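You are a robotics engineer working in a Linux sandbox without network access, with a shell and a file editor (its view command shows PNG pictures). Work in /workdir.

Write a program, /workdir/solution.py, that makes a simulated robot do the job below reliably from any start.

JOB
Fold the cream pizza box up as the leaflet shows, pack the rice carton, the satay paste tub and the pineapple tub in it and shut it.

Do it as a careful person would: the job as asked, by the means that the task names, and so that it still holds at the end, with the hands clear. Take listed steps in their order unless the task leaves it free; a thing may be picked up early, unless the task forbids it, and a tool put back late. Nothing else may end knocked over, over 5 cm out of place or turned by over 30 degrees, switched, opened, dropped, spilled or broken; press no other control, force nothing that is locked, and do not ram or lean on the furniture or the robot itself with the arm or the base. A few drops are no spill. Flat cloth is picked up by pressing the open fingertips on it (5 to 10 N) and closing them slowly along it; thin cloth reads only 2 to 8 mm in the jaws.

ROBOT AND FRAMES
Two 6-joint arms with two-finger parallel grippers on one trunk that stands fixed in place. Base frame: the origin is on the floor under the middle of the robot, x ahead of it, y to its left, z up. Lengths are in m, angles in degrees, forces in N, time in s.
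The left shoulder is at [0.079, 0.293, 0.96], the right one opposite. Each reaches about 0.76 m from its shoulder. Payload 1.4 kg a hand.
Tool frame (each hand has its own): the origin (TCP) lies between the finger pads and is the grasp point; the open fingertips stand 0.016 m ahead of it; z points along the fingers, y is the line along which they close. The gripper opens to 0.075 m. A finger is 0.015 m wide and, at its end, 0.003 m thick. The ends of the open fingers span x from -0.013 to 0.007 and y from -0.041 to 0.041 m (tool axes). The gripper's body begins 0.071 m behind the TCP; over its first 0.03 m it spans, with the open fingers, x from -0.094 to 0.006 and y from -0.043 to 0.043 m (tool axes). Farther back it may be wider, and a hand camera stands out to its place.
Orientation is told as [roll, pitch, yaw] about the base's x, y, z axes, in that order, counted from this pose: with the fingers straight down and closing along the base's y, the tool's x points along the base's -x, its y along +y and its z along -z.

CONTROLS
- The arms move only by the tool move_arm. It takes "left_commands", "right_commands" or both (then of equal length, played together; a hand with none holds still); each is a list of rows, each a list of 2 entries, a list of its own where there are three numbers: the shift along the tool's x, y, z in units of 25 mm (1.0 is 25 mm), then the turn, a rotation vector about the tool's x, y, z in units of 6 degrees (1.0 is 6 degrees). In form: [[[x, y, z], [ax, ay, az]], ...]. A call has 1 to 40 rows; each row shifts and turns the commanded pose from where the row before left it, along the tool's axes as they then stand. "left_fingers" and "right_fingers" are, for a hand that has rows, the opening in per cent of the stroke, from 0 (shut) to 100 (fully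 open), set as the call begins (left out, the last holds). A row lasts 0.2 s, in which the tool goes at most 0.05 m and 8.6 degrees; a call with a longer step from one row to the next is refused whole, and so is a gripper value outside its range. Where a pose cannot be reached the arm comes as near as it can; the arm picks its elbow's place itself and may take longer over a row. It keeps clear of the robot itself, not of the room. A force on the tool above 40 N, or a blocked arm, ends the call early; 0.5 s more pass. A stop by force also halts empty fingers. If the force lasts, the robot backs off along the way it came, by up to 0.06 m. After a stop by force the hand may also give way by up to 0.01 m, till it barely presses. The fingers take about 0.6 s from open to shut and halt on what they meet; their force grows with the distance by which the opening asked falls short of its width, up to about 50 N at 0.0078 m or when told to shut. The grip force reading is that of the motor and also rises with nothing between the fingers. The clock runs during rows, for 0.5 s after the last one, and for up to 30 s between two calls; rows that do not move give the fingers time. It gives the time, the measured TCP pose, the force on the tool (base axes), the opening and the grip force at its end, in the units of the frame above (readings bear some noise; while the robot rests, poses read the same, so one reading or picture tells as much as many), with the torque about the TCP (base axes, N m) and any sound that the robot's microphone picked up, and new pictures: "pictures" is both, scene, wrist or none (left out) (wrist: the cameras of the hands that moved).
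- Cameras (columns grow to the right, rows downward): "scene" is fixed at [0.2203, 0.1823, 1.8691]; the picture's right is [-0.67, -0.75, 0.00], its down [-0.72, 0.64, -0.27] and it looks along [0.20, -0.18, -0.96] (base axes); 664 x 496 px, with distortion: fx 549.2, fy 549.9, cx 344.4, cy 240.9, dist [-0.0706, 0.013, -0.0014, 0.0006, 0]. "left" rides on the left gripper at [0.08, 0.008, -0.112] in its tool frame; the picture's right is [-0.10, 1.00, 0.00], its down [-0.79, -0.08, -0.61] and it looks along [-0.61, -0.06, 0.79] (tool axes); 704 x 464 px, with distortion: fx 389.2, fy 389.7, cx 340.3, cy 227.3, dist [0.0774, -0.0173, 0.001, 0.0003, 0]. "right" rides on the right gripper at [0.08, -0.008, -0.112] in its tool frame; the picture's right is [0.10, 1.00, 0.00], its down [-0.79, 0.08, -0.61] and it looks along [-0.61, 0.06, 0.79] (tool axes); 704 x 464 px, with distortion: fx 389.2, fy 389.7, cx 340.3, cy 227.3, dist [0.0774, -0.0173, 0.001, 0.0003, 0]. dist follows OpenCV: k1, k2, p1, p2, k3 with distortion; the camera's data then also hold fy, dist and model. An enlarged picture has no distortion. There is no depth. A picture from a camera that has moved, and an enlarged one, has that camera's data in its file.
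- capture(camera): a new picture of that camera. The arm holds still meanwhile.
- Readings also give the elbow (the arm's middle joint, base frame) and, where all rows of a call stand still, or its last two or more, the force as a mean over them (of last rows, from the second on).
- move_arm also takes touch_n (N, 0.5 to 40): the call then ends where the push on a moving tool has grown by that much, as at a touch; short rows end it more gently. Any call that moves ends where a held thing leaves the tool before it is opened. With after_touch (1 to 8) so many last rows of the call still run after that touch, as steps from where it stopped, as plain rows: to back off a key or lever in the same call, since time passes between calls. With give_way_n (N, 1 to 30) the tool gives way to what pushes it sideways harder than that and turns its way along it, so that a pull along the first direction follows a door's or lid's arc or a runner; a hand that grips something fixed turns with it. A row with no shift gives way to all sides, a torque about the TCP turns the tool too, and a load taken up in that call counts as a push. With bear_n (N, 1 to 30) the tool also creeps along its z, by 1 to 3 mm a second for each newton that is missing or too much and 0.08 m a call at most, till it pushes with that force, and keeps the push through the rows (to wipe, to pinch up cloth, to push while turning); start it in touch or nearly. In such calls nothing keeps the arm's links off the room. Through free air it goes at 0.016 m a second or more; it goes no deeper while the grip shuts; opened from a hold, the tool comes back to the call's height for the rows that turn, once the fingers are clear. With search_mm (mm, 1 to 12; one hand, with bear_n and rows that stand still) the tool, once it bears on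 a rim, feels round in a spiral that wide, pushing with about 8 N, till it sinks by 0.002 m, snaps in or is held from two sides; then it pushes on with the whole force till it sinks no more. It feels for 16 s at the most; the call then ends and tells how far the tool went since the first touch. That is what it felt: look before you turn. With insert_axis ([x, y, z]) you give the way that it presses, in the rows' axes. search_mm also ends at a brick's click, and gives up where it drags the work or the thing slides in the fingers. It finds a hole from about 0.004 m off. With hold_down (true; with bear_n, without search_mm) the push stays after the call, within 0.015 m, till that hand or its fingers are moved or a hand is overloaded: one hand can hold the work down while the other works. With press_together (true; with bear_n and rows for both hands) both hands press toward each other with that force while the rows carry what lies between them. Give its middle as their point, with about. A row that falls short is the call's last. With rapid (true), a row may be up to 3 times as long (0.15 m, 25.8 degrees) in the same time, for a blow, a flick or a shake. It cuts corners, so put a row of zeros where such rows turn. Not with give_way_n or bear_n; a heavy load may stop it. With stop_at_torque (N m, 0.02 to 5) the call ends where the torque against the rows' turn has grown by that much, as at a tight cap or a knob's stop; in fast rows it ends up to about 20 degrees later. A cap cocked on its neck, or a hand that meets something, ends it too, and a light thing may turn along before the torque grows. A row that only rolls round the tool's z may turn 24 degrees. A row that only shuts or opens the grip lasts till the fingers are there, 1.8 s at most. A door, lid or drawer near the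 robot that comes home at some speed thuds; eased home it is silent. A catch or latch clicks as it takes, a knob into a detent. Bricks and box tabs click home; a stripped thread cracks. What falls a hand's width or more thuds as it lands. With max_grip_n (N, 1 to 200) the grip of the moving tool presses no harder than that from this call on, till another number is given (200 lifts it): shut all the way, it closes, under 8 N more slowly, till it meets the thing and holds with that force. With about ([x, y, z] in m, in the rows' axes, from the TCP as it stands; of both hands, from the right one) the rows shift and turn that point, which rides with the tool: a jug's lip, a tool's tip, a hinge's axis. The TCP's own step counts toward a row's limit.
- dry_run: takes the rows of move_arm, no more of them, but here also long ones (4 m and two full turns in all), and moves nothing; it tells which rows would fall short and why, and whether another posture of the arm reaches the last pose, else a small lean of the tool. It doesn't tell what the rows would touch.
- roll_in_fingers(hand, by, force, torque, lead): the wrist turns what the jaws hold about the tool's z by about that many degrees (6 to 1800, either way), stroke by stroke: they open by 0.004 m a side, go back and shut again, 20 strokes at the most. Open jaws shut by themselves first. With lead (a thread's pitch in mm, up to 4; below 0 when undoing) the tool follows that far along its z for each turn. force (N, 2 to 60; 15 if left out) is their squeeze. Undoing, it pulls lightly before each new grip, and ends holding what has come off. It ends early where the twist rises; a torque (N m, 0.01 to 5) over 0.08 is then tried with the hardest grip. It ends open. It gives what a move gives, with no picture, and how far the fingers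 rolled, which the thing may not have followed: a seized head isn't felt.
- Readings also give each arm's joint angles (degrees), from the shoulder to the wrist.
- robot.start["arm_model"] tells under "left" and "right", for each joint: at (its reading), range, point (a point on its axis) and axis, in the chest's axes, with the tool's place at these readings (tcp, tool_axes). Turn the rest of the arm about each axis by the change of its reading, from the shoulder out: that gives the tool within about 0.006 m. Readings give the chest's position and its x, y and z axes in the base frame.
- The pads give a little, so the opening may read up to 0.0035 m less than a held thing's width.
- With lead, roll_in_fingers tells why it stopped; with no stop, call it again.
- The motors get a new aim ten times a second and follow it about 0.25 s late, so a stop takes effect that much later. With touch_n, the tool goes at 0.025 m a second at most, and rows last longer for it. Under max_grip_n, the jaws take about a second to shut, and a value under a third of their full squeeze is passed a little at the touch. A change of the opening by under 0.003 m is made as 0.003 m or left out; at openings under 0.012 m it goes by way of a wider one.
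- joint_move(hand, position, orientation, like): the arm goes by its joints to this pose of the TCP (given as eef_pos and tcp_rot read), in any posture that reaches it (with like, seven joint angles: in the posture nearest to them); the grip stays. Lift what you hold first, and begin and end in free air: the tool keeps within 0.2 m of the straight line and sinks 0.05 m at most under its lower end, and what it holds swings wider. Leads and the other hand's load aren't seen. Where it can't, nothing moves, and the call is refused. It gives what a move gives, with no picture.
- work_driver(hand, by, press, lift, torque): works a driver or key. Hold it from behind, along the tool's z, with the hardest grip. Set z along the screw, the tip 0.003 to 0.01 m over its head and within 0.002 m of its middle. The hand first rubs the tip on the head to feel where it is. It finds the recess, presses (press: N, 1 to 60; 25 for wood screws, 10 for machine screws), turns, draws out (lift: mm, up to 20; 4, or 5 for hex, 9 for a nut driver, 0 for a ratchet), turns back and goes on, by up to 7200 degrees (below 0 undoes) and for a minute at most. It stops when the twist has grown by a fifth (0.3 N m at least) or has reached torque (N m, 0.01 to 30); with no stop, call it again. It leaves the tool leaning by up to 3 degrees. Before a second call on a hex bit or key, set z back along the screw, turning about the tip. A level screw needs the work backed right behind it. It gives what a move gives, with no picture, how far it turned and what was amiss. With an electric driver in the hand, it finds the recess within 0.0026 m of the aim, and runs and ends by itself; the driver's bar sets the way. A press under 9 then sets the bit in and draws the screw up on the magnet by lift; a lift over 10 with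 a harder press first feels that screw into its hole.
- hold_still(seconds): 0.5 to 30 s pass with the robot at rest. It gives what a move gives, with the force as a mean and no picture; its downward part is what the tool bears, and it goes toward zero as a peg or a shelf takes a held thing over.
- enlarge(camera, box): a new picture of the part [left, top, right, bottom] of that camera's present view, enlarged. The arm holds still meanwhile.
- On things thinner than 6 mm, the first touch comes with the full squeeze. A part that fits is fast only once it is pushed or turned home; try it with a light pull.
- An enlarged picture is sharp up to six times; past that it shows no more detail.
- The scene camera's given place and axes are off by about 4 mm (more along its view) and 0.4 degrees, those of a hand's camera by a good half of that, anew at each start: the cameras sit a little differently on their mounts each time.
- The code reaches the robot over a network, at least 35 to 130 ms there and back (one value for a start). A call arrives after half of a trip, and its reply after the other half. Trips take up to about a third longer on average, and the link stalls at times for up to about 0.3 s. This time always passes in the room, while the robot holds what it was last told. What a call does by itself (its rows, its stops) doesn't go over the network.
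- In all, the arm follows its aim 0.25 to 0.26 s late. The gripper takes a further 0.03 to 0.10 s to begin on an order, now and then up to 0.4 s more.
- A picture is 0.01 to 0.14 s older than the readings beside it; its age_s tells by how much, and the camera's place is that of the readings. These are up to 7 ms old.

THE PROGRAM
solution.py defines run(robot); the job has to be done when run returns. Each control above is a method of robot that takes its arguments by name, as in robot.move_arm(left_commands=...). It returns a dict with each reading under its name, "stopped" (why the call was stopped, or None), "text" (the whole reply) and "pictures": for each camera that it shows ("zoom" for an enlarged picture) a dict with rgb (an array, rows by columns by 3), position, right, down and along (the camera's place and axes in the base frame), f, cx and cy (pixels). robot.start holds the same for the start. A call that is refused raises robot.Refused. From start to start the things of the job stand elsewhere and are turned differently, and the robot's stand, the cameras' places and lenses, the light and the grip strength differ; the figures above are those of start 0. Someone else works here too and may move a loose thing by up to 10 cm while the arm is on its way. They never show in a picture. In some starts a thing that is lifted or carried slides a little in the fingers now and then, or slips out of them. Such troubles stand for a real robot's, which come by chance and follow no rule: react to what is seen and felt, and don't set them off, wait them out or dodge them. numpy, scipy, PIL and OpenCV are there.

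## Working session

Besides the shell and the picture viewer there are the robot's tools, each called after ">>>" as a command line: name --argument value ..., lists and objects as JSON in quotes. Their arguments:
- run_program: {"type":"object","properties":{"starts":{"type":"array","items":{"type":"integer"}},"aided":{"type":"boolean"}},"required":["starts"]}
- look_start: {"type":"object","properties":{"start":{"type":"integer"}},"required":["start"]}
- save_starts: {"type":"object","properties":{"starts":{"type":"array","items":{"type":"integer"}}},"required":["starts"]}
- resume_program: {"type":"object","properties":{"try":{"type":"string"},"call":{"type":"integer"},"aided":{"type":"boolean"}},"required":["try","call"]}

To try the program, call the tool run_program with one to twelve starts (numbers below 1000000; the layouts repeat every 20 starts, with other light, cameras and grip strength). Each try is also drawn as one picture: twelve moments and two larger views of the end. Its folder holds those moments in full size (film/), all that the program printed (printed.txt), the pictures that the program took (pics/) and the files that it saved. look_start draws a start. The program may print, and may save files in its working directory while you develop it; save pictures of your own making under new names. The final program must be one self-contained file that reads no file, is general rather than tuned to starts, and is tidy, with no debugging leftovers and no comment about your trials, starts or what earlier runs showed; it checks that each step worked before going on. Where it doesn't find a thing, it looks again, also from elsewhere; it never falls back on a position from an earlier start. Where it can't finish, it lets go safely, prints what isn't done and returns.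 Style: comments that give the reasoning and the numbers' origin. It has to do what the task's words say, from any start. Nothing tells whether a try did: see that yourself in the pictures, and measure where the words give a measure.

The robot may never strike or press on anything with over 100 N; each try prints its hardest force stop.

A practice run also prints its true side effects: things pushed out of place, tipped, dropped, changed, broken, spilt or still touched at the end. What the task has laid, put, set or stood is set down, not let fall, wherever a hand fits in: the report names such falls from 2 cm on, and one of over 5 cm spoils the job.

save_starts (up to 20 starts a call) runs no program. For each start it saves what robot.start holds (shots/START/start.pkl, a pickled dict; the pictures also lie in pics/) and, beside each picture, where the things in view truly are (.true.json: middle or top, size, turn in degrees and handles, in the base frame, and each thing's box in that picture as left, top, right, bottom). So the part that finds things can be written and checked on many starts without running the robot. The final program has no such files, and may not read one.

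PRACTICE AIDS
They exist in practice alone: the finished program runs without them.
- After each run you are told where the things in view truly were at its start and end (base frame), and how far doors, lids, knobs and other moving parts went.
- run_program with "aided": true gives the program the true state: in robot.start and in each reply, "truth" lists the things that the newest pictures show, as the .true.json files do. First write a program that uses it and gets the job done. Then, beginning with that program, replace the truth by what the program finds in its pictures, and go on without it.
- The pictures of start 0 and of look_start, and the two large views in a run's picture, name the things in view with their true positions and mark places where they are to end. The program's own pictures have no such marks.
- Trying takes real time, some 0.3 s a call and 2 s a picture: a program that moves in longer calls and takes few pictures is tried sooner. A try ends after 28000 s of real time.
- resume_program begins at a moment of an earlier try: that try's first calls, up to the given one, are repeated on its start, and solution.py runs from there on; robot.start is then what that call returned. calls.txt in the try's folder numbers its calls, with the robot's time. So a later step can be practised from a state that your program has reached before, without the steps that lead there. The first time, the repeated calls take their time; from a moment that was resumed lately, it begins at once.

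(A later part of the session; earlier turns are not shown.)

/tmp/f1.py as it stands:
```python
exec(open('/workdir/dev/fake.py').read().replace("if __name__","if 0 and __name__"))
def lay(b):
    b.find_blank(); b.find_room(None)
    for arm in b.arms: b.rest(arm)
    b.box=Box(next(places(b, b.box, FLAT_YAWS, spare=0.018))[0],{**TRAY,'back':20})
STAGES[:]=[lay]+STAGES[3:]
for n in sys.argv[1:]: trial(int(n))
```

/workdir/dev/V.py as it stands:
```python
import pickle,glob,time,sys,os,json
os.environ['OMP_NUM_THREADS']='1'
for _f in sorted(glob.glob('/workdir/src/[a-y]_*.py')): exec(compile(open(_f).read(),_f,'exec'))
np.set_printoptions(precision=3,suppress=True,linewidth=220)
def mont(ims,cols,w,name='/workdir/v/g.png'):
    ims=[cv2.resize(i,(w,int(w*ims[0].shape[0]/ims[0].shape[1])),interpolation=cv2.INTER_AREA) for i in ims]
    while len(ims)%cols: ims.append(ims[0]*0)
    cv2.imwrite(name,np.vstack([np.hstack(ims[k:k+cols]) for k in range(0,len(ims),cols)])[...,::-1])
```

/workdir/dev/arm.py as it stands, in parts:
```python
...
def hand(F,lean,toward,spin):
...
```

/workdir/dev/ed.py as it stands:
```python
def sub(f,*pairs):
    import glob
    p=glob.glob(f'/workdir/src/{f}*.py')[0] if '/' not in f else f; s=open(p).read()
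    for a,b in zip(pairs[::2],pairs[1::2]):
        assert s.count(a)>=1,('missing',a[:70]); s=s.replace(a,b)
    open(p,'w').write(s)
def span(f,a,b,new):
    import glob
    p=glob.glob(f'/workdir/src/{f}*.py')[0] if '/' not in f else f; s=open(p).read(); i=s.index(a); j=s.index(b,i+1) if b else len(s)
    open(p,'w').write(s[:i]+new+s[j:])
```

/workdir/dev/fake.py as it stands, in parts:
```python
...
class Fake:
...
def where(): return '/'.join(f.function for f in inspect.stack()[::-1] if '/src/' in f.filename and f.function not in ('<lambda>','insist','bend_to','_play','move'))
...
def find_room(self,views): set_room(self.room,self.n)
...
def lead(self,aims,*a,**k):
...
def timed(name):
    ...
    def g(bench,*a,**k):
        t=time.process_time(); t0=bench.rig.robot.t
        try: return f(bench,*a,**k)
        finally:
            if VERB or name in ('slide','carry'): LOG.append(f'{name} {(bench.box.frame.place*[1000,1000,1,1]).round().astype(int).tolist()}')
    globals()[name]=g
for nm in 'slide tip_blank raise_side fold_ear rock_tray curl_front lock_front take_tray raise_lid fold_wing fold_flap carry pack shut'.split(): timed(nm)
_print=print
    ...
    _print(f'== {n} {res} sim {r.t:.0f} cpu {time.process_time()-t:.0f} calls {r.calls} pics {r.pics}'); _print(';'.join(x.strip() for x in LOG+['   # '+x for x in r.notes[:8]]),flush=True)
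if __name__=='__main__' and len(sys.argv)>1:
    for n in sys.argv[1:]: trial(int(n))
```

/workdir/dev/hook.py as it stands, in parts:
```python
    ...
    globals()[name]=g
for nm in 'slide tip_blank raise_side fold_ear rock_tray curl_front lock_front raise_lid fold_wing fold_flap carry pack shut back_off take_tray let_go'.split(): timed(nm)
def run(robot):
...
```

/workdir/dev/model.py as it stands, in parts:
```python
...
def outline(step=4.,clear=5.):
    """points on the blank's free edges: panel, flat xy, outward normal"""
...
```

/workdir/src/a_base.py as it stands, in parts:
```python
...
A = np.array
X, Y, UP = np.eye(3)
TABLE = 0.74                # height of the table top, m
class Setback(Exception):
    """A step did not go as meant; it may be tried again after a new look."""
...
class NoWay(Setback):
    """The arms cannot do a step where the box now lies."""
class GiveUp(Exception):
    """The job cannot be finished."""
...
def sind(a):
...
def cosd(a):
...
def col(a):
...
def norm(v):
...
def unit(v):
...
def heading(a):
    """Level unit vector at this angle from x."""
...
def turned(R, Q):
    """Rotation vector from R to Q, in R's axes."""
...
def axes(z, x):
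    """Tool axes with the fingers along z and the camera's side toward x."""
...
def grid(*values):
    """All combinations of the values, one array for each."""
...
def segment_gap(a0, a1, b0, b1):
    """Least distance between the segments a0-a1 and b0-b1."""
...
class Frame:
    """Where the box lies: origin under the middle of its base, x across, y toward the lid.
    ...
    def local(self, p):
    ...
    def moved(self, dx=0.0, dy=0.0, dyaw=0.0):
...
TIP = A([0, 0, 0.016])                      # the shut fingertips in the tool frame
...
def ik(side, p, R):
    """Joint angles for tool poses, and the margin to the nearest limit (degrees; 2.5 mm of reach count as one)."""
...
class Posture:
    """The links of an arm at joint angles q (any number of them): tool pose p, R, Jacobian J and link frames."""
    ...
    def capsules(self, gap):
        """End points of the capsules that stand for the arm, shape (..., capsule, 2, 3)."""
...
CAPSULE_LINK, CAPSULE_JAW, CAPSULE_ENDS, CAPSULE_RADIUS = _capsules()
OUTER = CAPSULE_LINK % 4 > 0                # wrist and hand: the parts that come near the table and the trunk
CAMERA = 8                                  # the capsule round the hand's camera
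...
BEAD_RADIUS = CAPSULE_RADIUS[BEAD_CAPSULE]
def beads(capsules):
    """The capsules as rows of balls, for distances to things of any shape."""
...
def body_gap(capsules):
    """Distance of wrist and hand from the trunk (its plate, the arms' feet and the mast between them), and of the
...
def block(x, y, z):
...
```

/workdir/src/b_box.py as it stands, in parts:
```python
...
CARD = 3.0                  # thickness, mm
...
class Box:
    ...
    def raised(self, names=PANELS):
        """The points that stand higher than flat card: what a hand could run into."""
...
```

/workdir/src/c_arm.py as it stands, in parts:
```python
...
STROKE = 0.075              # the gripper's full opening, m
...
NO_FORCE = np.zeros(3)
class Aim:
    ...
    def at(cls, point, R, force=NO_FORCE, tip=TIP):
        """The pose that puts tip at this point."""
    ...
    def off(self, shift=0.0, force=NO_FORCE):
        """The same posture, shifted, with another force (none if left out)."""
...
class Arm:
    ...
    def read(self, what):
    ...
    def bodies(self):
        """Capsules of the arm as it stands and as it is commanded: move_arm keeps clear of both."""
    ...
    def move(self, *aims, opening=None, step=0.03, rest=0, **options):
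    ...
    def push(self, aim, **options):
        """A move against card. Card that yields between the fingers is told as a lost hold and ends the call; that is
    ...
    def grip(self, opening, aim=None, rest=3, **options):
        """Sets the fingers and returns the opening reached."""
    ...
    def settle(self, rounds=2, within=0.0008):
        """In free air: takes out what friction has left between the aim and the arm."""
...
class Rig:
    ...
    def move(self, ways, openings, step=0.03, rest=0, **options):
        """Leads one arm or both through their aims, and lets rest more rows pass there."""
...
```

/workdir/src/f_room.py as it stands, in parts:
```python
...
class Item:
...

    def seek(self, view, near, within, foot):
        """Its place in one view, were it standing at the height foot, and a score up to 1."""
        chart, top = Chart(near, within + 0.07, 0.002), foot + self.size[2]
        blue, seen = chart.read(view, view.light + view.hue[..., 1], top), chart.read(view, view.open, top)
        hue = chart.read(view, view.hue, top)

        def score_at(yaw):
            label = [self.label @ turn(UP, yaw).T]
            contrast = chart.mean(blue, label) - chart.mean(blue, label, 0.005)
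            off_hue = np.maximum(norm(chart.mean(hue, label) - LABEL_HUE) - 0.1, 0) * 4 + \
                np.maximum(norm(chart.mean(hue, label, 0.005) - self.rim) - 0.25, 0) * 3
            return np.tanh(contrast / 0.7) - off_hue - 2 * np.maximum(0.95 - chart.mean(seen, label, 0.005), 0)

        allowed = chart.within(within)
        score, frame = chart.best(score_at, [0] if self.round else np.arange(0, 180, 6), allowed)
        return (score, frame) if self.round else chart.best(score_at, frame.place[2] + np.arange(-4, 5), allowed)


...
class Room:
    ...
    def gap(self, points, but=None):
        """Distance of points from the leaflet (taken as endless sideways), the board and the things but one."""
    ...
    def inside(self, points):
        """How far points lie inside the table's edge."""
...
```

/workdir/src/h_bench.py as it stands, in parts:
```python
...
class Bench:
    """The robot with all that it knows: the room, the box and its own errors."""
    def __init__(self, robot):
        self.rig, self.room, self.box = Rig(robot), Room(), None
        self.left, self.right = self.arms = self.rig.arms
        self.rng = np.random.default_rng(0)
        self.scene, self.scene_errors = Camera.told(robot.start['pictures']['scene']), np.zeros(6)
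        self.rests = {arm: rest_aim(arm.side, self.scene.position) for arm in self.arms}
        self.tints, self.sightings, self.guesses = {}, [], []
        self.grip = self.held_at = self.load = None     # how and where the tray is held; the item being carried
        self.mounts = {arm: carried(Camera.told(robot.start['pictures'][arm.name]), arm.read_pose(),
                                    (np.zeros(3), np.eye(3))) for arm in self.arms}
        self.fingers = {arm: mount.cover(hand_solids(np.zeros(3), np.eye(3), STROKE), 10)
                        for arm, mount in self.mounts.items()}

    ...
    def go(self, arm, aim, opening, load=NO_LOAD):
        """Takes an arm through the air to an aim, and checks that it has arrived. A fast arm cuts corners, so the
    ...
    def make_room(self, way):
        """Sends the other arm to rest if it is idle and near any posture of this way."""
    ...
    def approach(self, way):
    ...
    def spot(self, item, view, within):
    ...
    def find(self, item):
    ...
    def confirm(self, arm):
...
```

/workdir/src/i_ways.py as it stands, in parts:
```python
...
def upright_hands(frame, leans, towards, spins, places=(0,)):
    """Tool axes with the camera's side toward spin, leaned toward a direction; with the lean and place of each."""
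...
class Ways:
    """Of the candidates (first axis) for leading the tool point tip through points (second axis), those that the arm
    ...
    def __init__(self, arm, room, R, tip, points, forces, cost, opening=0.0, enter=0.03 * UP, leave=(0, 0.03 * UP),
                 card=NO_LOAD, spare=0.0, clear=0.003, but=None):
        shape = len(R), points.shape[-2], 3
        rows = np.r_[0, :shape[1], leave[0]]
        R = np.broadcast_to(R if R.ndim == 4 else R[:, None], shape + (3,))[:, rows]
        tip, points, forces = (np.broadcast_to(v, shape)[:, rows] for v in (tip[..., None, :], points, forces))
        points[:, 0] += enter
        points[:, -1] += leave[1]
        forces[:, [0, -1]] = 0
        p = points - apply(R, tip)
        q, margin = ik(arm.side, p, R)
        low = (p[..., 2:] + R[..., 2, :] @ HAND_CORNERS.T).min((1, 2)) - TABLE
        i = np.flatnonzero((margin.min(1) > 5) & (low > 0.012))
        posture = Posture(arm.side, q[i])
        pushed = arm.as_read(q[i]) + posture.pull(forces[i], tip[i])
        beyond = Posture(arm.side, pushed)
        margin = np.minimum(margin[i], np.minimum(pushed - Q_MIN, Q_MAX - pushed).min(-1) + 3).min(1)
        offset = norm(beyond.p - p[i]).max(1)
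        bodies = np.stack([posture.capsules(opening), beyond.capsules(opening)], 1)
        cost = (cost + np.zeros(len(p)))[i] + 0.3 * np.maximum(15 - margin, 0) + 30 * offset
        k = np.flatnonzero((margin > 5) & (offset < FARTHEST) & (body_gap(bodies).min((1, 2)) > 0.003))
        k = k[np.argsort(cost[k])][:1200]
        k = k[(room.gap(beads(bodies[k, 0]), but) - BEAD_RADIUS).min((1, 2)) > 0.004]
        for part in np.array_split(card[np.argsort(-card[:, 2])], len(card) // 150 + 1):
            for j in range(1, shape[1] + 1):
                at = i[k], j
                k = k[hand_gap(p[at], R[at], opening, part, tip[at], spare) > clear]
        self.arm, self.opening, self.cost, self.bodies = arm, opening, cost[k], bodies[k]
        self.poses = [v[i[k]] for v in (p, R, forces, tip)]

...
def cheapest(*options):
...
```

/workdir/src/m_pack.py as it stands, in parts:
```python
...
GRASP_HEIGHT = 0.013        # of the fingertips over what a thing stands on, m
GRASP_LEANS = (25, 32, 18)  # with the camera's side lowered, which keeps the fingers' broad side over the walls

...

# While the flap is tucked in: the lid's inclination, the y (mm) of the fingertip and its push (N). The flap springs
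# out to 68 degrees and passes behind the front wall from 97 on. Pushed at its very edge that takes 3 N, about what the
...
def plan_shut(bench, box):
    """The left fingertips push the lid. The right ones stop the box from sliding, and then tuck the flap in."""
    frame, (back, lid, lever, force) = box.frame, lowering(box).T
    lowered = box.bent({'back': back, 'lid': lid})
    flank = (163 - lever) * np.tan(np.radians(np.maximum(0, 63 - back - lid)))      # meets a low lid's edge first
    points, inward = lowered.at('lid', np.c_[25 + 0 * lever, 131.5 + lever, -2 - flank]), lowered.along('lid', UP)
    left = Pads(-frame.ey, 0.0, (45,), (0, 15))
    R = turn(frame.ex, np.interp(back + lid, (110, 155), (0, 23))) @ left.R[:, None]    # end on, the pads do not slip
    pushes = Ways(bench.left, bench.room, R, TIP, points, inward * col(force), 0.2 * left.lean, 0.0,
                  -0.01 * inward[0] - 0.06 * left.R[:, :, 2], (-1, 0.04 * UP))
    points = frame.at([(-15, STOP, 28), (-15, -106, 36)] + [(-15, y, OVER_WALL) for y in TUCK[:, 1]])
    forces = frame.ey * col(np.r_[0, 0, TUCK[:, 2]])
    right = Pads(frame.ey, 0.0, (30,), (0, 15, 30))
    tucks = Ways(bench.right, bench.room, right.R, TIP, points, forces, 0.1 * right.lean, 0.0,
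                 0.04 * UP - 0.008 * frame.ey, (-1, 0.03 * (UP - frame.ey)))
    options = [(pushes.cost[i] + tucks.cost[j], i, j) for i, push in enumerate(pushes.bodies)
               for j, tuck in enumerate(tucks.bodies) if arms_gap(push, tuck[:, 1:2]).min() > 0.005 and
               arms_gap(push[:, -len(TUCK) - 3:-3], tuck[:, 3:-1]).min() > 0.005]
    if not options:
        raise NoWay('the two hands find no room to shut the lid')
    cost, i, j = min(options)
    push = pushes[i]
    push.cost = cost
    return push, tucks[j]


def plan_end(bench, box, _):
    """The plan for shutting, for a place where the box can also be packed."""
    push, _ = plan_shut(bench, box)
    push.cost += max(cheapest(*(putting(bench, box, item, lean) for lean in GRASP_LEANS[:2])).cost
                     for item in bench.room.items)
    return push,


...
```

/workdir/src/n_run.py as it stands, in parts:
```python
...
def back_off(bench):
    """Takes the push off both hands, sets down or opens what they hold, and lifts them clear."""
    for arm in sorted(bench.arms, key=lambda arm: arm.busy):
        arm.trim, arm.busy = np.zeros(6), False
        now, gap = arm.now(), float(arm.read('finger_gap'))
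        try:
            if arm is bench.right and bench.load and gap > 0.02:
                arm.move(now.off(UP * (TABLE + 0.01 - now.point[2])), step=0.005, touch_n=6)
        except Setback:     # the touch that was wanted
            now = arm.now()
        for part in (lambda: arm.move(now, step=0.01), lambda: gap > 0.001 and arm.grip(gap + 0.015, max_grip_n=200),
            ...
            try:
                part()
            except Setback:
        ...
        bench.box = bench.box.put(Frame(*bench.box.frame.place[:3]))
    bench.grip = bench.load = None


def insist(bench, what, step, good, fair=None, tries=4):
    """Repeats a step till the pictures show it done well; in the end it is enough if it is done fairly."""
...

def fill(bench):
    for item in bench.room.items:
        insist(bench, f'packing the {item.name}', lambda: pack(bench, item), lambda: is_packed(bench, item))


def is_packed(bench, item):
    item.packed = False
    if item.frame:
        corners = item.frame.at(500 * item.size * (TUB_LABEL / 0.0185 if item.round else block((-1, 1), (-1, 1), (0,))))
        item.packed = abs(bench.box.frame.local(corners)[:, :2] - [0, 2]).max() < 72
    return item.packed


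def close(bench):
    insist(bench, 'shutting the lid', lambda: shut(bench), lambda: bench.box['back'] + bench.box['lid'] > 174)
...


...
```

```bash
cd /workdir; grep -n "def body_gap" -B22 -A22 src/a_base.py; cat > /tmp/g2.py <<'E'
exec(open('/workdir/dev/fake.py').read().replace("if __name__","if 0 and __name__"))
for n in (19,9,18):
  b=Bench(Fake(n)); b.n=n; b.find_room(None); item=b.room.items[0]
  for az in item.frame.place[2]+A([0,180]):
    for lean in (-30,-15,0,15,30):
        side=heading(az); R=axes(-UP*cosd(lean)-side*sind(lean),side); pt=item.frame.origin+UP*(.009+.013)+A([0,.07])[:,None]*UP
        q,m=ik(-1,pt-R@TIP,A([R,R])); P=Posture(-1,q); C=P.capsules(.075)
        _print(n,round(az),lean,q[0].round(),m.round(),'body',body_gap(C).round(3),'room',(b.room.gap(beads(C),item)-BEAD_RADIUS).min(-1).round(3))
E
python3 /tmp/g2.py
```

```text
235-
236-CAPSULE_LINK, CAPSULE_JAW, CAPSULE_ENDS, CAPSULE_RADIUS = _capsules()
237-OUTER = CAPSULE_LINK % 4 > 0                # wrist and hand: the parts that come near the table and the trunk
238-CAMERA = 8                                  # the capsule round the hand's camera
239-
240-_COUNTS = (norm(np.diff(CAPSULE_ENDS, axis=1)[:, 0]) / np.maximum(CAPSULE_RADIUS, 0.03)).astype(int) + 2
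241-BEAD_CAPSULE, BEAD_SHARE = np.repeat(np.arange(len(_COUNTS)), _COUNTS), np.hstack([np.linspace(0, 1, n) for n in _COUNTS])
242-BEAD_RADIUS = CAPSULE_RADIUS[BEAD_CAPSULE]
243-
244-
245-def beads(capsules):
246-    """The capsules as rows of balls, for distances to things of any shape."""
247-    a, b = capsules[..., BEAD_CAPSULE, 0, :], capsules[..., BEAD_CAPSULE, 1, :]
248-    return a + (b - a) * col(BEAD_SHARE)
249-
250-
251-def arms_gap(a, b):
252-    """Least distance between two arms, given as capsules."""
253-    d = segment_gap(a[..., :, None, 0, :], a[..., :, None, 1, :], b[..., None, :, 0, :], b[..., None, :, 1, :])
254-    return (d - CAPSULE_RADIUS[:, None] - CAPSULE_RADIUS).min((-1, -2))
255-
256-
257:def body_gap(capsules):
258-    """Distance of wrist and hand from the trunk (its plate, the arms' feet and the mast between them), and of the
259-    camera from its own upper arm. At nil, move_arm would stop them."""
260-    x, y, z = np.moveaxis(capsules[..., OUTER, :, :], -1, 0)
261-    plate = np.hypot(np.maximum(x - 0.163, 0), np.maximum(z - 0.865, 0))
262-    foot = np.hypot(np.maximum(np.hypot(x - 0.06, abs(y) - 0.3) - 0.066, 0), np.maximum(z - 0.995, 0))
263-    mast = np.hypot(x + 0.04, y) - 0.04
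264-    own = segment_gap(*(capsules[..., k, end, :] for k in (0, CAMERA) for end in (0, 1)))
265-    return np.minimum((np.min([plate, foot, mast], 0) - col(CAPSULE_RADIUS[OUTER])).min((-1, -2)),
266-                      own - CAPSULE_RADIUS[[0, CAMERA]].sum())
267-
268-
269-def block(x, y, z):
270-    return np.stack(grid(x, y, z), -1)
271-
272-
273-# The hand as convex pieces (tool frame, mm). A finger is a wedge that widens away from the camera's side.
274-FINGER = A([(6, 0, 16), (-6, 0, 16), (6, 3, 16), (-6, 3, 16), (7, 0, -52), (7, 25, -52), (-94, 0, -35),
275-            (-94, 0, -52), (-94, 20, -35), (-94, 25, -52)], float)
276-PALM = [block((-94, 6), (-43, 43), (-55, -101)), block((-76, -12), (-32, 32), (-101, -200)),
277-        block((68, 102), (-22, 22), (-100, -138)), block((-20, 70), (-9, 9), (-114, -142))]
278-FINGER_FACES, *PALM_FACES = (np.unique(ConvexHull(v / 1000).equations.round(6), axis=0).astype(np.float32)
279-                             for v in [FINGER] + PALM)
19 79 -30 [ 11.  11. 174. -17.  62. 115.] [1. 3.] body [-0.006 -0.002] room [0.011 0.052]
19 79 -15 [ 26.  -1. 167.   4.  78. 128.] [-10. -10.] body [-0.003 -0.   ] room [0.011 0.053]
19 79 0 [ 38.   2. 156.  22.  90. 139.] [-21. -21.] body [-0.003 -0.   ] room [0.009 0.051]
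19 79 15 [ 47.  12. 143.  38.  98. 149.] [-31. -31.] body [-0.002 -0.   ] room [0.007 0.049]
19 79 30 [ 52.  24. 130.  54. 103. 157.] [-39. -39.] body [-0.002 -0.   ] room [0.005 0.048]
19 259 -30 [ 58.  42. 111.  55. 100. -18.] [33. 20.] body [-0.002  0.001] room [0.011 0.052]
19 259 -15 [ 56.  28. 126.  40.  96. -23.] [48. 32.] body [-0.002  0.   ] room [0.011 0.053]
19 259 0 [ 51.  15. 140.  25.  90. -28.] [35. 42.] body [-0.003  0.   ] room [0.009 0.051]
19 259 15 [ 45.   4. 153.  11.  82. -33.] [22. 30.] body [-0.003  0.   ] room [0.007 0.049]
19 259 30 [ 36.  -3. 165.  -4.  70. -39.] [10. 19.] body [-0.003  0.   ] room [0.005 0.048]
9 132 -30 [ -9.  33. 131.  41.  72.  35.] [44. 31.] body [0.029 0.031] room [0.011 0.052]
9 132 -15 [ -3.  19. 141.  30.  79.  44.] [34. 39.] body [0.018 0.031] room [0.011 0.053]
9 132 0 [  7.   7. 150.  22.  90.  55.] [25. 32.] body [0.008 0.026] room [0.009 0.051]
9 132 15 [ 20.  -0. 157.  18. 104.  67.] [18. 27.] body [-0.012  0.019] room [0.007 0.049]
9 132 30 [ 35.  -0. 160.  17. 120.  82.] [15. 24.] body [-0.012  0.01 ] room [0.005 0.048]
9 312 -30 [ 61.  19. 156.  16. 118. -68.] [19. 23.] body [-0.028 -0.002] room [0.011 0.052]
9 312 -15 [ 48.   6. 159.  16. 105. -84.] [16. 23.] body [-0.011  0.004] room [0.011 0.053]
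9 312 0 [  32.    0.  158.   22.   90. -100.] [17. 18.] body [-0.003  0.029] room [0.009 0.051]
9 312 15 [  17.    4.  153.   30.   76. -116.] [2. 2.] body [-0.002  0.034] room [0.007 0.049]
9 312 30 [   5.   14.  144.   41.   67. -132.] [-14. -14.] body [0.    0.034] room [0.005 0.048]
18 -14 -30 [  40.   72.   48.   41.  114. -130.] [-12. -12.] body [0.27  0.286] room [0.011 0.052]
18 -14 -15 [  37.   86.   14.   71.  102. -130.] [-12. -12.] body [0.299 0.291] room [0.001 0.044]
18 -14 0 [  33.   84.   14.   82.   90. -133.] [-23. -28.] body [0.276 0.268] room [0.003 0.033]
18 -14 15 [  30.   84.   14.   93.   80. -137.] [-42. -47.] body [0.253 0.248] room [-0.003  0.052]
18 -14 30 [  27.   86.   14.  104.   71. -143.] [-62. -66.] body [0.231 0.23 ] room [0.023 0.062]
18 166 -30 [ 23.  89.  14. 101.  72.  33.] [-86. -87.] body [0.091 0.087] room [0.02  0.048]
18 166 -15 [25. 87. 14. 91. 81. 38.] [-67. -70.] body [0.116 0.106] room [0.008 0.058]
18 166 0 [28. 85. 14. 81. 90. 42.] [-48. -52.] body [0.147 0.133] room [0.01 0.06]
18 166 15 [ 31.  84.  14.  71. 100.  44.] [-28. -33.] body [0.182 0.164] room [-0.     0.043]
18 166 30 [ 34.  84.  14.  60. 112.  44.] [-10. -14.] body [0.221 0.2  ] room [0.    0.035]
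```

```bash
cd /workdir; cat > /tmp/e.py <<'E'
exec(open('/workdir/dev/ed.py').read())
span('m_',"GRASP_LEANS = ","# While the flap is tucked in",'''GRASP_LEANS = (-10, 0, 10, 18, 25, 32, 40)      # with the camera's side lowered, the fingers' broad side clears the walls


def grasps(bench, arm, item, box, packed):
    """Ways to have a thing between the fingers, where it stands now or at its spot in the box; and a number for each
    that tells how the thing then sits in the hand."""
    frame, foot = item.spot_in(box) if packed else (item.frame, item.foot)
    lean, along, across, azimuth = grid(GRASP_LEANS, (0,) if item.round else (0, -0.02, 0.02),
                                        (0,) if packed else (0, -0.008, 0.008),
                                        range(0, 360, 15 if item.round and not packed else 180))
    side = heading(frame.place[2] + azimuth)
    points = frame.origin + UP * (foot - TABLE + GRASP_HEIGHT) + side * col(along) + np.cross(UP, side) * col(across)
    ways = Ways(arm, bench.room, axes(-UP * col(cosd(lean)) - side * col(sind(lean)), side), TIP, points[:, None],
                NO_FORCE, 0.06 * abs(lean - 25) + 40 * abs(along) + 250 * abs(across),
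                item.size[1] + 0.008 if packed else STROKE, 0.07 * UP, (0, 0.07 * UP), box.raised(), clear=0.001, but=item)
    return ways, (lean + along)[ways.numbers]


def plan_pack(bench, box, item):
    """Taking and putting with the thing sitting alike in the hand, so that it stays upright. The left hand has the
    lid in its way, and is asked only if the right one can't."""
    for arm in (bench.right, bench.left):
        (takes, taken), (puts, put) = (grasps(bench, arm, item, box, packed) for packed in (False, True))
        rolls = [ik(arm.side, ways.poses[0][:, 0], ways.poses[1][:, 0])[0][:, 5] for ways in (takes, puts)]
        cost = np.where(col(taken) == put, col(takes.cost) + puts.cost + 0.02 * abs(col(rolls[0]) - rolls[1]), np.inf)
        if cost.min(initial=np.inf) < np.inf:
            i, j = np.unravel_index(cost.argmin(), cost.shape)
            return takes[i], puts[j]
    raise NoWay(f'the {item.name} is out of reach')


def pack(bench, item):
    if not item.frame:
        bench.find(item)
    for _ in range(4):      # the hand's camera has the last word on where the thing is
        take, put = plan_pack(bench, bench.box, item)
        before = item.frame
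        bench.approach(take)
        if not bench.spot(item, bench.take(take.arm), 0.04):
            bench.find(item)
        if norm(item.frame.origin - before.origin) < 0.015:
            break
    else:
        raise Setback(f'the {item.name} was not where it had been seen')
    take, put = plan_pack(bench, bench.box, item)
    arm, aim = take.arm, take.aims[0]
    if norm(turned(arm.aim.R, take.hover.R)) > 12 or norm(arm.aim.p - take.hover.p) > 0.04:
        bench.approach(take)
    bench.make_room(put)
    arm.move(aim.off(0.033 * UP))
    arm.settle()
    arm.move(aim, step=0.01)
    arm.settle(1)
    if abs(arm.grip(0.0, max_grip_n=15) - item.size[1]) > 0.007:
        raise Setback(f'the {item.name} is not between the fingers')
    item.frame, bench.carrier = None, arm
    arm.move(take.exit, step=0.02)
    (frame, foot), aim = item.spot_in(bench.box), put.aims[0]
    corners = frame.at(500 * item.size * block((-1, 0, 1), (-1, 1), (0, 2))) + UP * (foot - TABLE)
    bench.go(arm, put.hover, item.size[1], (corners - aim.p) @ aim.R)
    bench.confirm(arm)
    arm.move(aim.off(0.05 * UP))
    arm.settle()
    arm.move(aim.off(0.004 * UP), step=0.01)
    arm.settle(1)
    arm.move(aim.off(force=-2 * UP), step=0.004)
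    arm.grip(float(arm.read('finger_gap')) + 0.008, aim.off(), 2, max_grip_n=200)
    item.frame, item.foot, bench.carrier = frame, foot, None
    arm.move(put.exit, step=0.015)
    if not bench.spot(item, bench.take(arm), 0.04):
        bench.find(item)


''')
span('m_',"    push.cost += max(cheapest","    return push,\n\n",'''    push.cost += max(sum(way.cost for way in plan_pack(bench, box, item)) if item.frame else 0 for item in bench.room.items)
''')
sub('i_',"self.arm, self.opening, self.cost, self.bodies = arm, opening, cost[k], bodies[k]","self.arm, self.opening, self.cost, self.bodies, self.numbers = arm, opening, cost[k], bodies[k], i[k]")
sub('f_',"    def seek(self, view","    def spot_in(self, box):\n        \"\"\"Its frame and the height of its foot once it is packed.\"\"\"\n        return Frame(*box.frame.at(*self.spot, 0)[:2], box.frame.place[2]), TABLE + CARD / 1000\n\n    def seek(self, view")
sub('h_',"self.grip = self.held_at = self.load = None     # how and where the tray is held; the item being carried","self.grip = self.held_at = self.carrier = None      # how and where the tray is held; the arm with a thing in it")
sub('n_',"arm is bench.right and bench.load and gap","arm is bench.carrier and gap","bench.grip = bench.load = None","bench.grip = bench.carrier = None")
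E
python3 /tmp/e.py; grep -n "bench.load\|self.load" src/*.py; (python3 /tmp/f1.py 18 9 0 2 4 5 7 11 13 15 > /tmp/o1 2>&1 &  python3 /tmp/f1.py 19 6 16 1 3 8 10 12 14 17 > /tmp/o2 2>&1; wait); cat /tmp/o1 /tmp/o2 | grep -A0 "^==" ; grep -o "[!#] [^;]*" /tmp/o1 /tmp/o2 | head
```

```text
src/g_route.py:14:        self.arm, self.room, self.opening, self.load = arm, room, opening, load
src/g_route.py:23:        points = np.concatenate([beads(capsules), posture.p[:, None] + self.load @ np.swapaxes(posture.R, 1, 2)], 1)
src/g_route.py:26:        gap = (gap - np.r_[BEAD_RADIUS, np.zeros(len(self.load))]).min(1)
src/g_route.py:61:        loose = loose[Posture(self.arm.side, loose).R[:, 2, 2] < (-0.7 if len(self.load) else -0.2)]
== 18 ok sim 302 cpu 19 calls 191 pics 36
--
== 9 ok sim 332 cpu 25 calls 194 pics 39
--
== 0 ok sim 326 cpu 22 calls 190 pics 36
--
== 2 ok sim 301 cpu 21 calls 186 pics 33
--
== 4 ok sim 316 cpu 23 calls 191 pics 36
--
== 5 ok sim 315 cpu 20 calls 189 pics 36
--
== 7 ok sim 333 cpu 28 calls 195 pics 39
--
== 11 ok sim 318 cpu 23 calls 188 pics 36
--
== 13 ok sim 346 cpu 23 calls 189 pics 36
--
== 15 ok sim 326 cpu 21 calls 193 pics 36
--
== 19 FAIL fold_lid NoWay there is no place for the tray where the arms can do it sim 215 cpu 30 calls 102 pics 24
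--
== 6 ok sim 420 cpu 38 calls 251 pics 51
--
== 16 ok sim 325 cpu 24 calls 188 pics 36
--
== 1 ok sim 319 cpu 22 calls 189 pics 36
--
== 3 ok sim 336 cpu 23 calls 193 pics 36
--
== 8 ok sim 350 cpu 29 calls 214 pics 42
--
== 10 ok sim 308 cpu 22 calls 188 pics 36
--
== 12 ok sim 310 cpu 21 calls 186 pics 36
--
== 14 ok sim 303 cpu 23 calls 186 pics 36
--
== 17 ok sim 303 cpu 22 calls 186 pics 36
/tmp/o2:! folding the wing+: the tray cannot be taken there @fold_lid
```

```bash
cd /workdir; cat > /tmp/g2.py <<'E'
exec(open('/workdir/dev/fake.py').read().replace("if __name__","if 0 and __name__"))
b=Bench(Fake(19)); b.n=19; b.find_room(None); item=b.room.items[0]
for across in (0,.008,.011):
  for lean in (-30,-10,0,10,18,25):
        side=heading(259); R=axes(-UP*cosd(lean)-side*sind(lean),side); pt=item.frame.origin+UP*(.009+.013)+A([0,.07])[:,None]*UP+np.cross(UP,side)*across
        q,m=ik(-1,pt-R@TIP,A([R,R])); P=Posture(-1,q); C=P.capsules(.075); x,y,z=np.moveaxis(C[0,OUTER],-1,0); pl=(np.hypot(np.maximum(x - 0.163, 0), np.maximum(z - 0.865, 0))-col(CAPSULE_RADIUS[OUTER]))
        _print(across,lean,q[0].round(),m.round(),'body',body_gap(C).round(3),pl.min(),np.flatnonzero(OUTER)[pl.min(1).argmin()],'own',segment_gap(*(C[..., k, end, :] for k in (0, CAMERA) for end in (0, 1)))-CAPSULE_RADIUS[[0, CAMERA]].sum())
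E
python3 /tmp/g2.py; sed -n 215,236p src/a_base.py
```

```text
0 -30 [ 58.  42. 111.  55. 100. -18.] [33. 20.] body [-0.002  0.001] -0.002 18 own [0.105 0.084]
0 -10 [ 54.  24. 130.  35.  94. -24.] [45. 36.] body [-0.002  0.   ] -0.002 18 own [0.093 0.079]
0 0 [ 51.  15. 140.  25.  90. -28.] [35. 42.] body [-0.003  0.   ] -0.003 10 own [0.085 0.071]
0 10 [ 48.   7. 149.  15.  85. -31.] [26. 34.] body [-0.003  0.   ] -0.003 10 own [0.085 0.061]
0 18 [ 44.   2. 155.   8.  80. -34.] [20. 28.] body [-0.003  0.   ] -0.003 10 own [0.092 0.059]
0 25 [ 39.  -2. 161.   1.  74. -37.] [14. 23.] body [-0.003  0.   ] -0.003 10 own [0.102 0.061]
0.008 -30 [ 57.  43. 110.  55. 101. -19.] [33. 20.] body [-0.002  0.008] -0.002 20 own [0.108 0.087]
0.008 -10 [ 53.  24. 129.  35.  94. -26.] [46. 36.] body [-0.002  0.008] -0.002 20 own [0.099 0.085]
0.008 0 [ 50.  16. 139.  25.  90. -29.] [36. 43.] body [-0.002  0.008] -0.002 18 own [0.091 0.078]
0.008 10 [ 46.   8. 148.  16.  85. -33.] [27. 35.] body [-0.002  0.008] -0.002 18 own [0.091 0.069]
0.008 18 [ 42.   3. 154.   8.  79. -36.] [21. 29.] body [-0.002  0.008] -0.002 18 own [0.098 0.066]
0.008 25 [ 38.  -0. 160.   1.  74. -39.] [15. 24.] body [-0.003  0.008] -0.003 10 own [0.107 0.068]
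0.011 -30 [ 57.  43. 110.  55. 101. -20.] [33. 20.] body [-0.002  0.011] -0.002 20 own [0.109 0.089]
0.011 -10 [ 52.  25. 129.  35.  94. -26.] [46. 36.] body [-0.002  0.011] -0.002 20 own [0.101 0.087]
0.011 0 [ 49.  16. 138.  26.  90. -30.] [37. 43.] body [-0.002  0.011] -0.002 20 own [0.093 0.08 ]
0.011 10 [ 45.   9. 147.  16.  84. -33.] [28. 36.] body [-0.002  0.011] -0.002 18 own [0.093 0.071]
0.011 18 [ 41.   3. 154.   8.  79. -37.] [21. 29.] body [-0.002  0.011] -0.002 18 own [0.1   0.069]
0.011 25 [ 37.   0. 159.   2.  74. -39.] [16. 24.] body [-0.002  0.011] -0.002 18 own [0.109 0.071]
        frames = np.stack([axes(z, x) for _, z, x in self.links], -3)[..., CAPSULE_LINK, :, :]
        ends = CAPSULE_ENDS + (CAPSULE_JAW * gap / 2)[:, None, None] * Y
        return (ends @ np.swapaxes(frames, -1, -2) + origins[..., None, :]).astype(np.float32)


def _capsules():
    """Link, jaw, two ends and radius (mm), measured in pictures of the arm and with dry_run."""
    rows = [(4, 0, (0, 0, -264), (0, 0, 0), 38), (0, 0, (-35, -35, -250), (-15, 7, -35), 35),
            (0, 0, (0, -9, 9), (-5, 11, 7), 39), (1, 0, (-5, 21, -54), (-15, -9, -24), 28),
            (1, 0, (-72, 0, -1), (8, 0, -2), 33), (2, 0, (0, 0, 0), (0, 0, 60), 30),
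            (3, 0, (-44, -44, -96), (-44, 44, -96), 3), (3, 0, (-21, 0, -134), (79, 0, -118), 6),
            (3, 0, (86, 0, -110), (97, 0, -124), 12), (3, 0, (-91, -46, -83), (-91, 46, -83), 3),
            (3, 0, (-4, -45, -77), (-4, 45, -77), 3)]
    for s in (-1, 1):
        rows += [(3, 0, (-91, 46 * s, -83), (-4, 45 * s, -77), 3), (3, s, (8, 2 * s, 18), (-3, 16 * s, -48), 2),
                 (3, s, (-3, 4 * s, 14), (-88, 11 * s, -48), 2), (3, s, (13, 29 * s, -43), (-96, 24 * s, -53), 2),
                 (3, s, (0, 3 * s, 14), (-96, 24 * s, -53), 2), (3, s, (5, 3 * s, 14), (10, 27 * s, -45), 2)]
    link, jaw, a, b, radius = (A(c) for c in zip(*rows))
    return link, jaw, np.stack([a, b], 1) / 1000, radius / 1000


CAPSULE_LINK, CAPSULE_JAW, CAPSULE_ENDS, CAPSULE_RADIUS = _capsules()
```

```bash
cd /workdir; cat src/k_place.py; grep -n "def held_plan" -A32 src/l_lid.py; grep -n "class Frame" -A32 src/a_base.py
```

```text
# ------------------------------------------------------------------------------------------------- moving the box

OVER_TABLE = 0.094      # m from the box's middle to where its near side is pressed down


def between(start, goal, step=0.012):
    count = int(max(norm(goal.place[:2] - start.place[:2]) / step, abs(goal.place - start.place)[2:].max() / 3)) + 2
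    return [Frame(*place) for place in np.linspace(start.place, goal.place, count)]


def fits(bench, box, spare=0.012):
    """Whether the box lies clear of all else, and so far on the table that its near side can be pressed down."""
    return bench.room.inside(box.frame.origin) > OVER_TABLE + spare and bench.room.box_gap(box) > spare


def sweeps_clear(bench, box, goal):
    least = min(0.008, bench.room.box_gap(box) - 0.002)
    return all(bench.room.box_gap(box.put(frame)) > least for frame in between(box.frame, goal, 0.02))


def places(bench, box, yaws, tilts=(0,), near=0.3, spare=0.012, strain=None):
    """Frames where the box fits, with their cost, cheapest first: both arms do best midway between their shoulders,
    0.32 m ahead of them. near weighs the distance from where the box is; the first of the yaws is preferred.
    strain gives a further cost for many frames at once."""
    spots = A(grid(np.arange(0.32, 0.5, 0.01), np.arange(-0.02, 0.3, 0.0125), yaws, tilts))
    spots = spots[:, bench.room.inside(Frame(*spots).origin) > OVER_TABLE + spare]
    samples = box.frame.local(thinned(box.cloud(), 0.05))
    x, y, yaw, _ = spots = spots[:, bench.room.gap(Frame(*col(spots)).at(samples)).min(1) > spare]
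    cost = 100 * (np.hypot(x - 0.385, 0.6 * (y - 0.05)) + near * norm(np.c_[x, y] - box.frame.place[:2]))
    cost += 0.1 * abs(yaw - yaws[0]) + (strain(Frame(*spots)) if strain and len(x) else 0)
    for i in np.argsort(cost)[:np.isfinite(cost).sum()]:
        if fits(bench, box.put(Frame(*spots[:, i])), spare):
            yield Frame(*spots[:, i]), cost[i]


def best_place(bench, box, plan, candidates, most, enough):
    """Of up to most places, unlike each other, the one where plan comes cheapest. Stops when enough of them do."""
    tried, good = [], []
    for frame, cost in candidates:
        if all(abs((frame.place - other.place) / [0.025, 0.03, 6, 5]).max() > 1 for other in tried):
            tried.append(frame)
            try:
                good.append((plan(bench, box.put(frame))[0].cost + 0.5 * cost, len(tried), frame))
            except NoWay:
                pass
            if len(tried) == most or len(good) == enough:
                break
    if not good:
        raise NoWay('there is no place on the table where the arms can do it')
    return min(good)[2]


FLAT_YAWS = (-4, -11, 3)    # with the lid toward the left arm and the front toward the right one


def planned(bench, plan, *args):
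    """The plan for a step on the blank, which is first slid to a better place if the arms cannot do it here."""
    if fits(bench, bench.box, 0.003):
        try:
            return plan(bench, bench.box, *args)
        except NoWay:
            pass
    bring(bench, best_place(bench, bench.box, lambda *at: plan(*at, *args), places(bench, bench.box, FLAT_YAWS), 20, 3))
    return plan(bench, bench.box, *args)


def drags(arm, bench, frames, spots):
    """Ways to drag the blank with a fingertip. Card slides on the table at half the friction that a pad has on it."""
    R, lean, place = upright_hands(frames[0], (0, 20, 40), range(0, 360, 45), range(0, 360, 45), range(len(spots)))
    points = A([frame.at(np.c_[spots, [CARD] * len(spots)]) for frame in frames]).swapaxes(0, 1)[place]
    keep = hand_gap(points[:, 0] - R @ TIP, R, 0.0, bench.box.raised()) > 0.01
    travel = np.gradient(points, axis=1)
    forces = 3.7 * travel / col(norm(travel) + 2e-4) - 7 * UP
    on_table = bench.room.inside(points).min(1) > 0.015
    keep, cost = keep & on_table, 0.03 * lean + 0.5 * place
    return Ways(arm, bench.room, R[keep], TIP, points[keep], forces[keep], cost[keep], leave=(-1, 0.03 * UP))


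def plan_slide(bench, goal):
    """One finger only shifts the blank; to turn it takes one on the lid and one at the front."""
    frames = between(bench.box.frame, goal)
    if goal.place[2] == bench.box.frame.place[2]:
        return [cheapest(*(drags(arm, bench, frames, [(0, 0), (-45, 45), (-45, -45)]) for arm in bench.arms))]
    front = [(0, -110), (-45, -110)] if bench.box['front'] < 3 else []
    return pair([(drags(bench.left, bench, frames, [(0, 215), (0, 160), (-45, 160)]),
                  drags(bench.right, bench, frames, front + [(0, -30), (-35, -30)]))], together=True)


def slide(bench, goal):
    """Slides the blank to the goal, or to a stopover from where that can be done."""
    box, here = bench.box, bench.box.frame.place
    goal = Frame(*goal.place[:2], here[2]) if abs(goal.place[2] - here[2]) < 3.5 else goal
    offsets = np.stack(grid(*[np.arange(-0.06, 0.16, 0.02)] * 2), -1)
    stopovers = [Frame(*goal.place[:2] + d, yaw) for d in offsets[np.argsort(norm(offsets))]
                 for yaw in {here[2], goal.place[2]} if norm(goal.place[:2] + d - here[:2]) > 0.025 or yaw != here[2]]
    for leg in [goal] + stopovers:
        if bench.room.inside(leg.origin) > 0.05 and bench.room.box_gap(box.put(leg)) > 0.008 and \
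                sweeps_clear(bench, box, leg) and sweeps_clear(bench, box.put(leg), goal):
            try:
                ways = plan_slide(bench, leg)
                break
            except NoWay:
                continue
    else:
        raise NoWay('the blank cannot be slid to where the arms can work on it')
    for way in ways:
        bench.approach(way)
        way.arm.busy = True
    bench.confirm(ways[0].arm)
    for way in ways:
        way.arm.move(way.aims[0].off(0.008 * UP))
        way.arm.settle(1)
    bench.rig.move({w.arm: [w.aims[0].off(), w.aims[0].off(force=-7 * UP)] for w in ways}, {}, 0.004)
    bench.rig.move({w.arm: w.aims for w in ways}, {}, 0.049)
    for way in ways:
        way.arm.lead(way.aims[-1:])
        way.arm.busy = False
    bench.box = box.put(leg)
    bench.rig.move({w.arm: [w.aims[-1].off(force=-4 * UP), w.aims[-1].off(), w.exit] for w in ways}, {}, 0.012)
    bench.look()


def bring(bench, goal):
    for attempt in range(5):
        off = abs(bench.box.frame.place - goal.place)
        if norm(off[:2]) < 0.008 + 0.004 * attempt and off[2] < 3.5 + attempt and fits(bench, bench.box, 0.004):
            return
        slide(bench, goal)
64:def held_plan(bench, plan, yaws=LID_YAWS, tilts=(0,), left_leeway=None):
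65-    """The plan for a step on the held tray, which is first gripped anew and taken elsewhere if need be."""
66-    if bench.grip and norm(bench.box.frame.local(bench.held_at.at(0, -83, 0)) - [0, -83, 0]) > 20:
67-        let_go(bench)
68-    for grip in dict.fromkeys([bench.grip or GRIPS[0], *GRIPS]):
69-        start = bench.held_at if grip == bench.grip else Frame(*bench.box.frame.place[:3])
70-        with suppress(NoWay):
71-            goal = station(bench, bench.box.put(start), grip, plan, yaws, tilts, left_leeway)
72-            break
73-    else:
74-        raise NoWay('there is no place for the tray where the arms can do it')
75-    if grip != bench.grip:
76-        let_go(bench)
77-        take_tray(bench, grip)
78-    if goal is not start:
79-        carry(bench, goal)
80-    return plan(bench, bench.box, grip)
81-
82-
83-def take_tray(bench, grip):
84-    way = cheapest(holding(bench, [bench.box.frame], grip))
85-    arm, aim = way.arm, way.aims[0]
86-    bench.approach(way)
87-    bench.confirm(arm)
88-    arm.move(aim.off(0.032 * UP))
89-    arm.settle()
90-    arm.move(aim.off(), step=0.01)
91-    if not 0.006 < arm.grip(0.0, max_grip_n=30) < 0.016:        # the double wall is 10 mm thick
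92-        raise Setback('the front wall is not between the fingers')
93-    arm.move(aim, step=0.01)
94-    arm.busy, bench.grip, bench.held_at = True, grip, bench.box.frame
95-
96-
119:class Frame:
120-    """Where the box lies: origin under the middle of its base, x across, y toward the lid.
121-
122-    With a tilt it stands on the foot of its front wall, the back raised; x and y still name the untilted place.
123-    Arrays stand for many places at once.
124-    """
125-
126-    def __init__(self, x, y, yaw, tilt=0.0):
127-        self.place = A(np.broadcast_arrays(x, y, yaw, tilt), float)
128-        level = turn(UP, yaw)
129-        self.R = level @ turn(X, tilt)
130-        self.origin = col(x) * X + col(y) * Y + TABLE * UP + (level - self.R) @ A([0, -0.088, 0])
131-        self.ex, self.ey, self.ez = np.moveaxis(self.R, -1, 0)
132-
133-    def at(self, *mm):
134-        """Base frame point(s) for box coordinates: at(x, y, z) or at(array)."""
135-        return self.origin + apply(self.R, A(mm if len(mm) > 1 else mm[0], float)) / 1000
136-
137-    def local(self, p):
138-        return (p - self.origin) @ self.R * 1000
139-
140-    def moved(self, dx=0.0, dy=0.0, dyaw=0.0):
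141-        return Frame(*(self.place + [dx, dy, dyaw, 0]))
142-
143-
144-# -------------------------------------------------------------------------------------------------- kinematics
145-# Closed-form model of the arms, with the lengths that robot.start["arm_model"] gives. It is needed to weigh
146-# thousands of hand postures at once, and to turn a wanted force into a command.
147-
148-SIDE = {'left': 1, 'right': -1}
149-UPPER_ARM, FOREARM, WRIST, HAND, HAND_OFFSET, ELBOW_KINK = 0.264, 0.2522, 0.074, 0.1665, 0.0437, 13.76
150-Q_MIN, Q_MAX = A([-148, -88, 2, -88, 2, -118]), A([173, 118, 175, 88, 178, 118])    # 2 degrees inside the ranges
151-STIFFNESS = A([80, 80, 80, 10, 10, 10.])    # N m/rad by which each joint pulls toward its command
```

```bash
cd /workdir; cat > /tmp/e.py <<'E'
exec(open('/workdir/dev/ed.py').read())
sub('m_',"    for arm in (bench.right, bench.left):\n        (takes","    for arm in (bench.right, bench.left) if item.frame else ():\n        (takes",
"def pack(bench, item):",'''def in_reach(bench, item, frame):
    """Whether the thing could be packed from there."""
    now, item.frame = item.frame, frame
    try:
        return bool(plan_pack(bench, bench.box, item))
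    except NoWay:
        return False
    finally:
        item.frame = now


def fetch(bench, item):
    """Drags a thing that no grasp reaches to where one does, under the shut fingertips."""
    here, lift = item.frame, UP * (item.foot - TABLE)
    R, lean, _ = upright_hands(here, (0, 15, 30, 45), range(0, 360, 45), range(0, 360, 30))
    top, sides = here.origin + lift + UP * item.size[2], item.outline(here, item.foot, (1,))
    for shift in (far * heading(toward) for far in (0.035, 0.06, 0.09) for toward in range(0, 360, 45)):
        if min(bench.room.gap(sides + shift, item).min(), bench.room.inside(top + shift) - 0.03) > 0.005 and \\
                all(in_reach(bench, item, here.moved(*share * shift[:2])) for share in (1, 0.7)):
            with suppress(NoWay):
                way = cheapest(*(Ways(arm, bench.room, R, TIP, A([top, top + shift]), 2 * unit(shift) - 4 * UP,
                                      0.05 * lean, leave=(-1, 0.04 * UP), card=bench.box.raised(), but=item)
                                 for arm in bench.arms))
                break
    else:
        raise GiveUp(f'reaching the {item.name}')
    arm, (first, last) = way.arm, way.aims
    bench.approach(way)
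    arm.move(first.off(0.008 * UP))
    arm.settle(1)
    arm.move(first.off(force=-4 * UP), step=0.004)
    arm.lead([last], most=7)
    arm.move(last.off(), way.exit, step=0.01)
    item.frame = here.moved(*shift[:2])


def pack(bench, item):''',
"        take, put = plan_pack(bench, bench.box, item)\n        before","        if not in_reach(bench, item, item.frame):\n            fetch(bench, item)\n        take, put = plan_pack(bench, bench.box, item)\n        before",
"    corners = frame.at(500 * item.size * block((-1, 0, 1), (-1, 1), (0, 2))) + UP * (foot - TABLE)\n","",
"(corners - aim.p) @ aim.R)","(item.outline(frame, foot, (0, 2)) - aim.p) @ aim.R)")
span('m_',"    push.cost += max(sum(way","    return push,\n\n",'''    for item in bench.room.items:
        try:
            push.cost += sum(way.cost for way in plan_pack(bench, box, item)) / 2
        except NoWay:
            push.cost += 8 + cheapest(grasps(bench, bench.right, item, box, True)[0]).cost
''')
sub('f_',"    def seek(self, view",'''    def outline(self, frame, foot, levels):
        """Points round it, were it standing there; the levels run from 0 at its foot to 2 at its top."""
        ring = heading(np.arange(0, 360, 45))[:, :2] if self.round else block((-1, 0, 1), (-1, 1), (0,))[:, :2]
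        return frame.at(500 * self.size * A([(x, y, z) for x, y in ring for z in levels])) + UP * (foot - TABLE)

    def seek(self, view''')
span('n_',"def fill(bench)","def close",'''def fill(bench):
    """A thing that has first to be dragged within reach waits till the others have made room."""
    for item in sorted(bench.room.items, key=lambda item: not in_reach(bench, item, item.frame)):
        insist(bench, f'packing the {item.name}', lambda: pack(bench, item), lambda: is_packed(bench, item))


def is_packed(bench, item):
    item.packed = bool(item.frame) and \\
        abs(bench.box.frame.local(item.outline(item.frame, item.foot, (0,)))[:, :2]).max() < 79
    return item.packed


''')
sub('/workdir/dev/hook.py',"carry pack shut back_off","carry fetch pack shut back_off")
sub('/workdir/dev/fake.py',"carry pack shut'","carry fetch pack shut'","name in ('slide','carry')","name in ('slide','carry','fetch')")
E
python3 /tmp/e.py; (python3 /tmp/f1.py 18 9 > /tmp/o1 2>&1 &  python3 /tmp/f1.py 19 16 > /tmp/o2 2>&1; wait); cat /tmp/o1 /tmp/o2 | cut -c1-600
```

```text
== 18 ok sim 302 cpu 20 calls 191 pics 36
lay t=6 cpu=0;carry [390, 55, 9, 0];carry [390, 30, 55, 10];wing+ -> 88 cost 1.1 grip (25, 0);carry [390, 55, 35, 10];wing- -> 88 cost 1.2 grip (25, 0);carry [390, 55, 9, 0];fold_lid t=184 cpu=16;fill t=251 cpu=2;close t=302 cpu=2
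== 9 ok sim 327 cpu 24 calls 196 pics 36
lay t=6 cpu=0;carry [380, 55, 0, 0];carry [390, 80, 55, 10];wing+ -> 88 cost 1.5 grip (25, 0);carry [380, 80, 35, 20];wing- -> 88 cost 2.7 grip (25, 0);carry [380, 68, 9, 0];fold_lid t=200 cpu=19;fetch [380, 68, 9, 0];fill t=276 cpu=3;close t=327 cpu=2
== 19 ok sim 345 cpu 25 calls 198 pics 36
lay t=7 cpu=0;carry [390, 55, 9, 0];carry [390, 30, 55, 10];wing+ -> 88 cost 1.1 grip (25, 0);carry [390, 55, 35, 10];wing- -> 88 cost 1.2 grip (25, 0);carry [390, 55, 9, 0];fold_lid t=223 cpu=20;fetch [390, 55, 9, 0];fill t=292 cpu=3;close t=345 cpu=2
== 16 ok sim 325 cpu 25 calls 188 pics 36
lay t=7 cpu=0;carry [410, 130, 0, 0];carry [420, 55, 55, 10];wing+ -> 88 cost 1.2 grip (25, 0);carry [410, 42, 35, 20];wing- -> 88 cost 1.8 grip (25, 0);carry [420, 80, 18, 0];fold_lid t=202 cpu=19;fill t=270 cpu=3;close t=325 cpu=2
```

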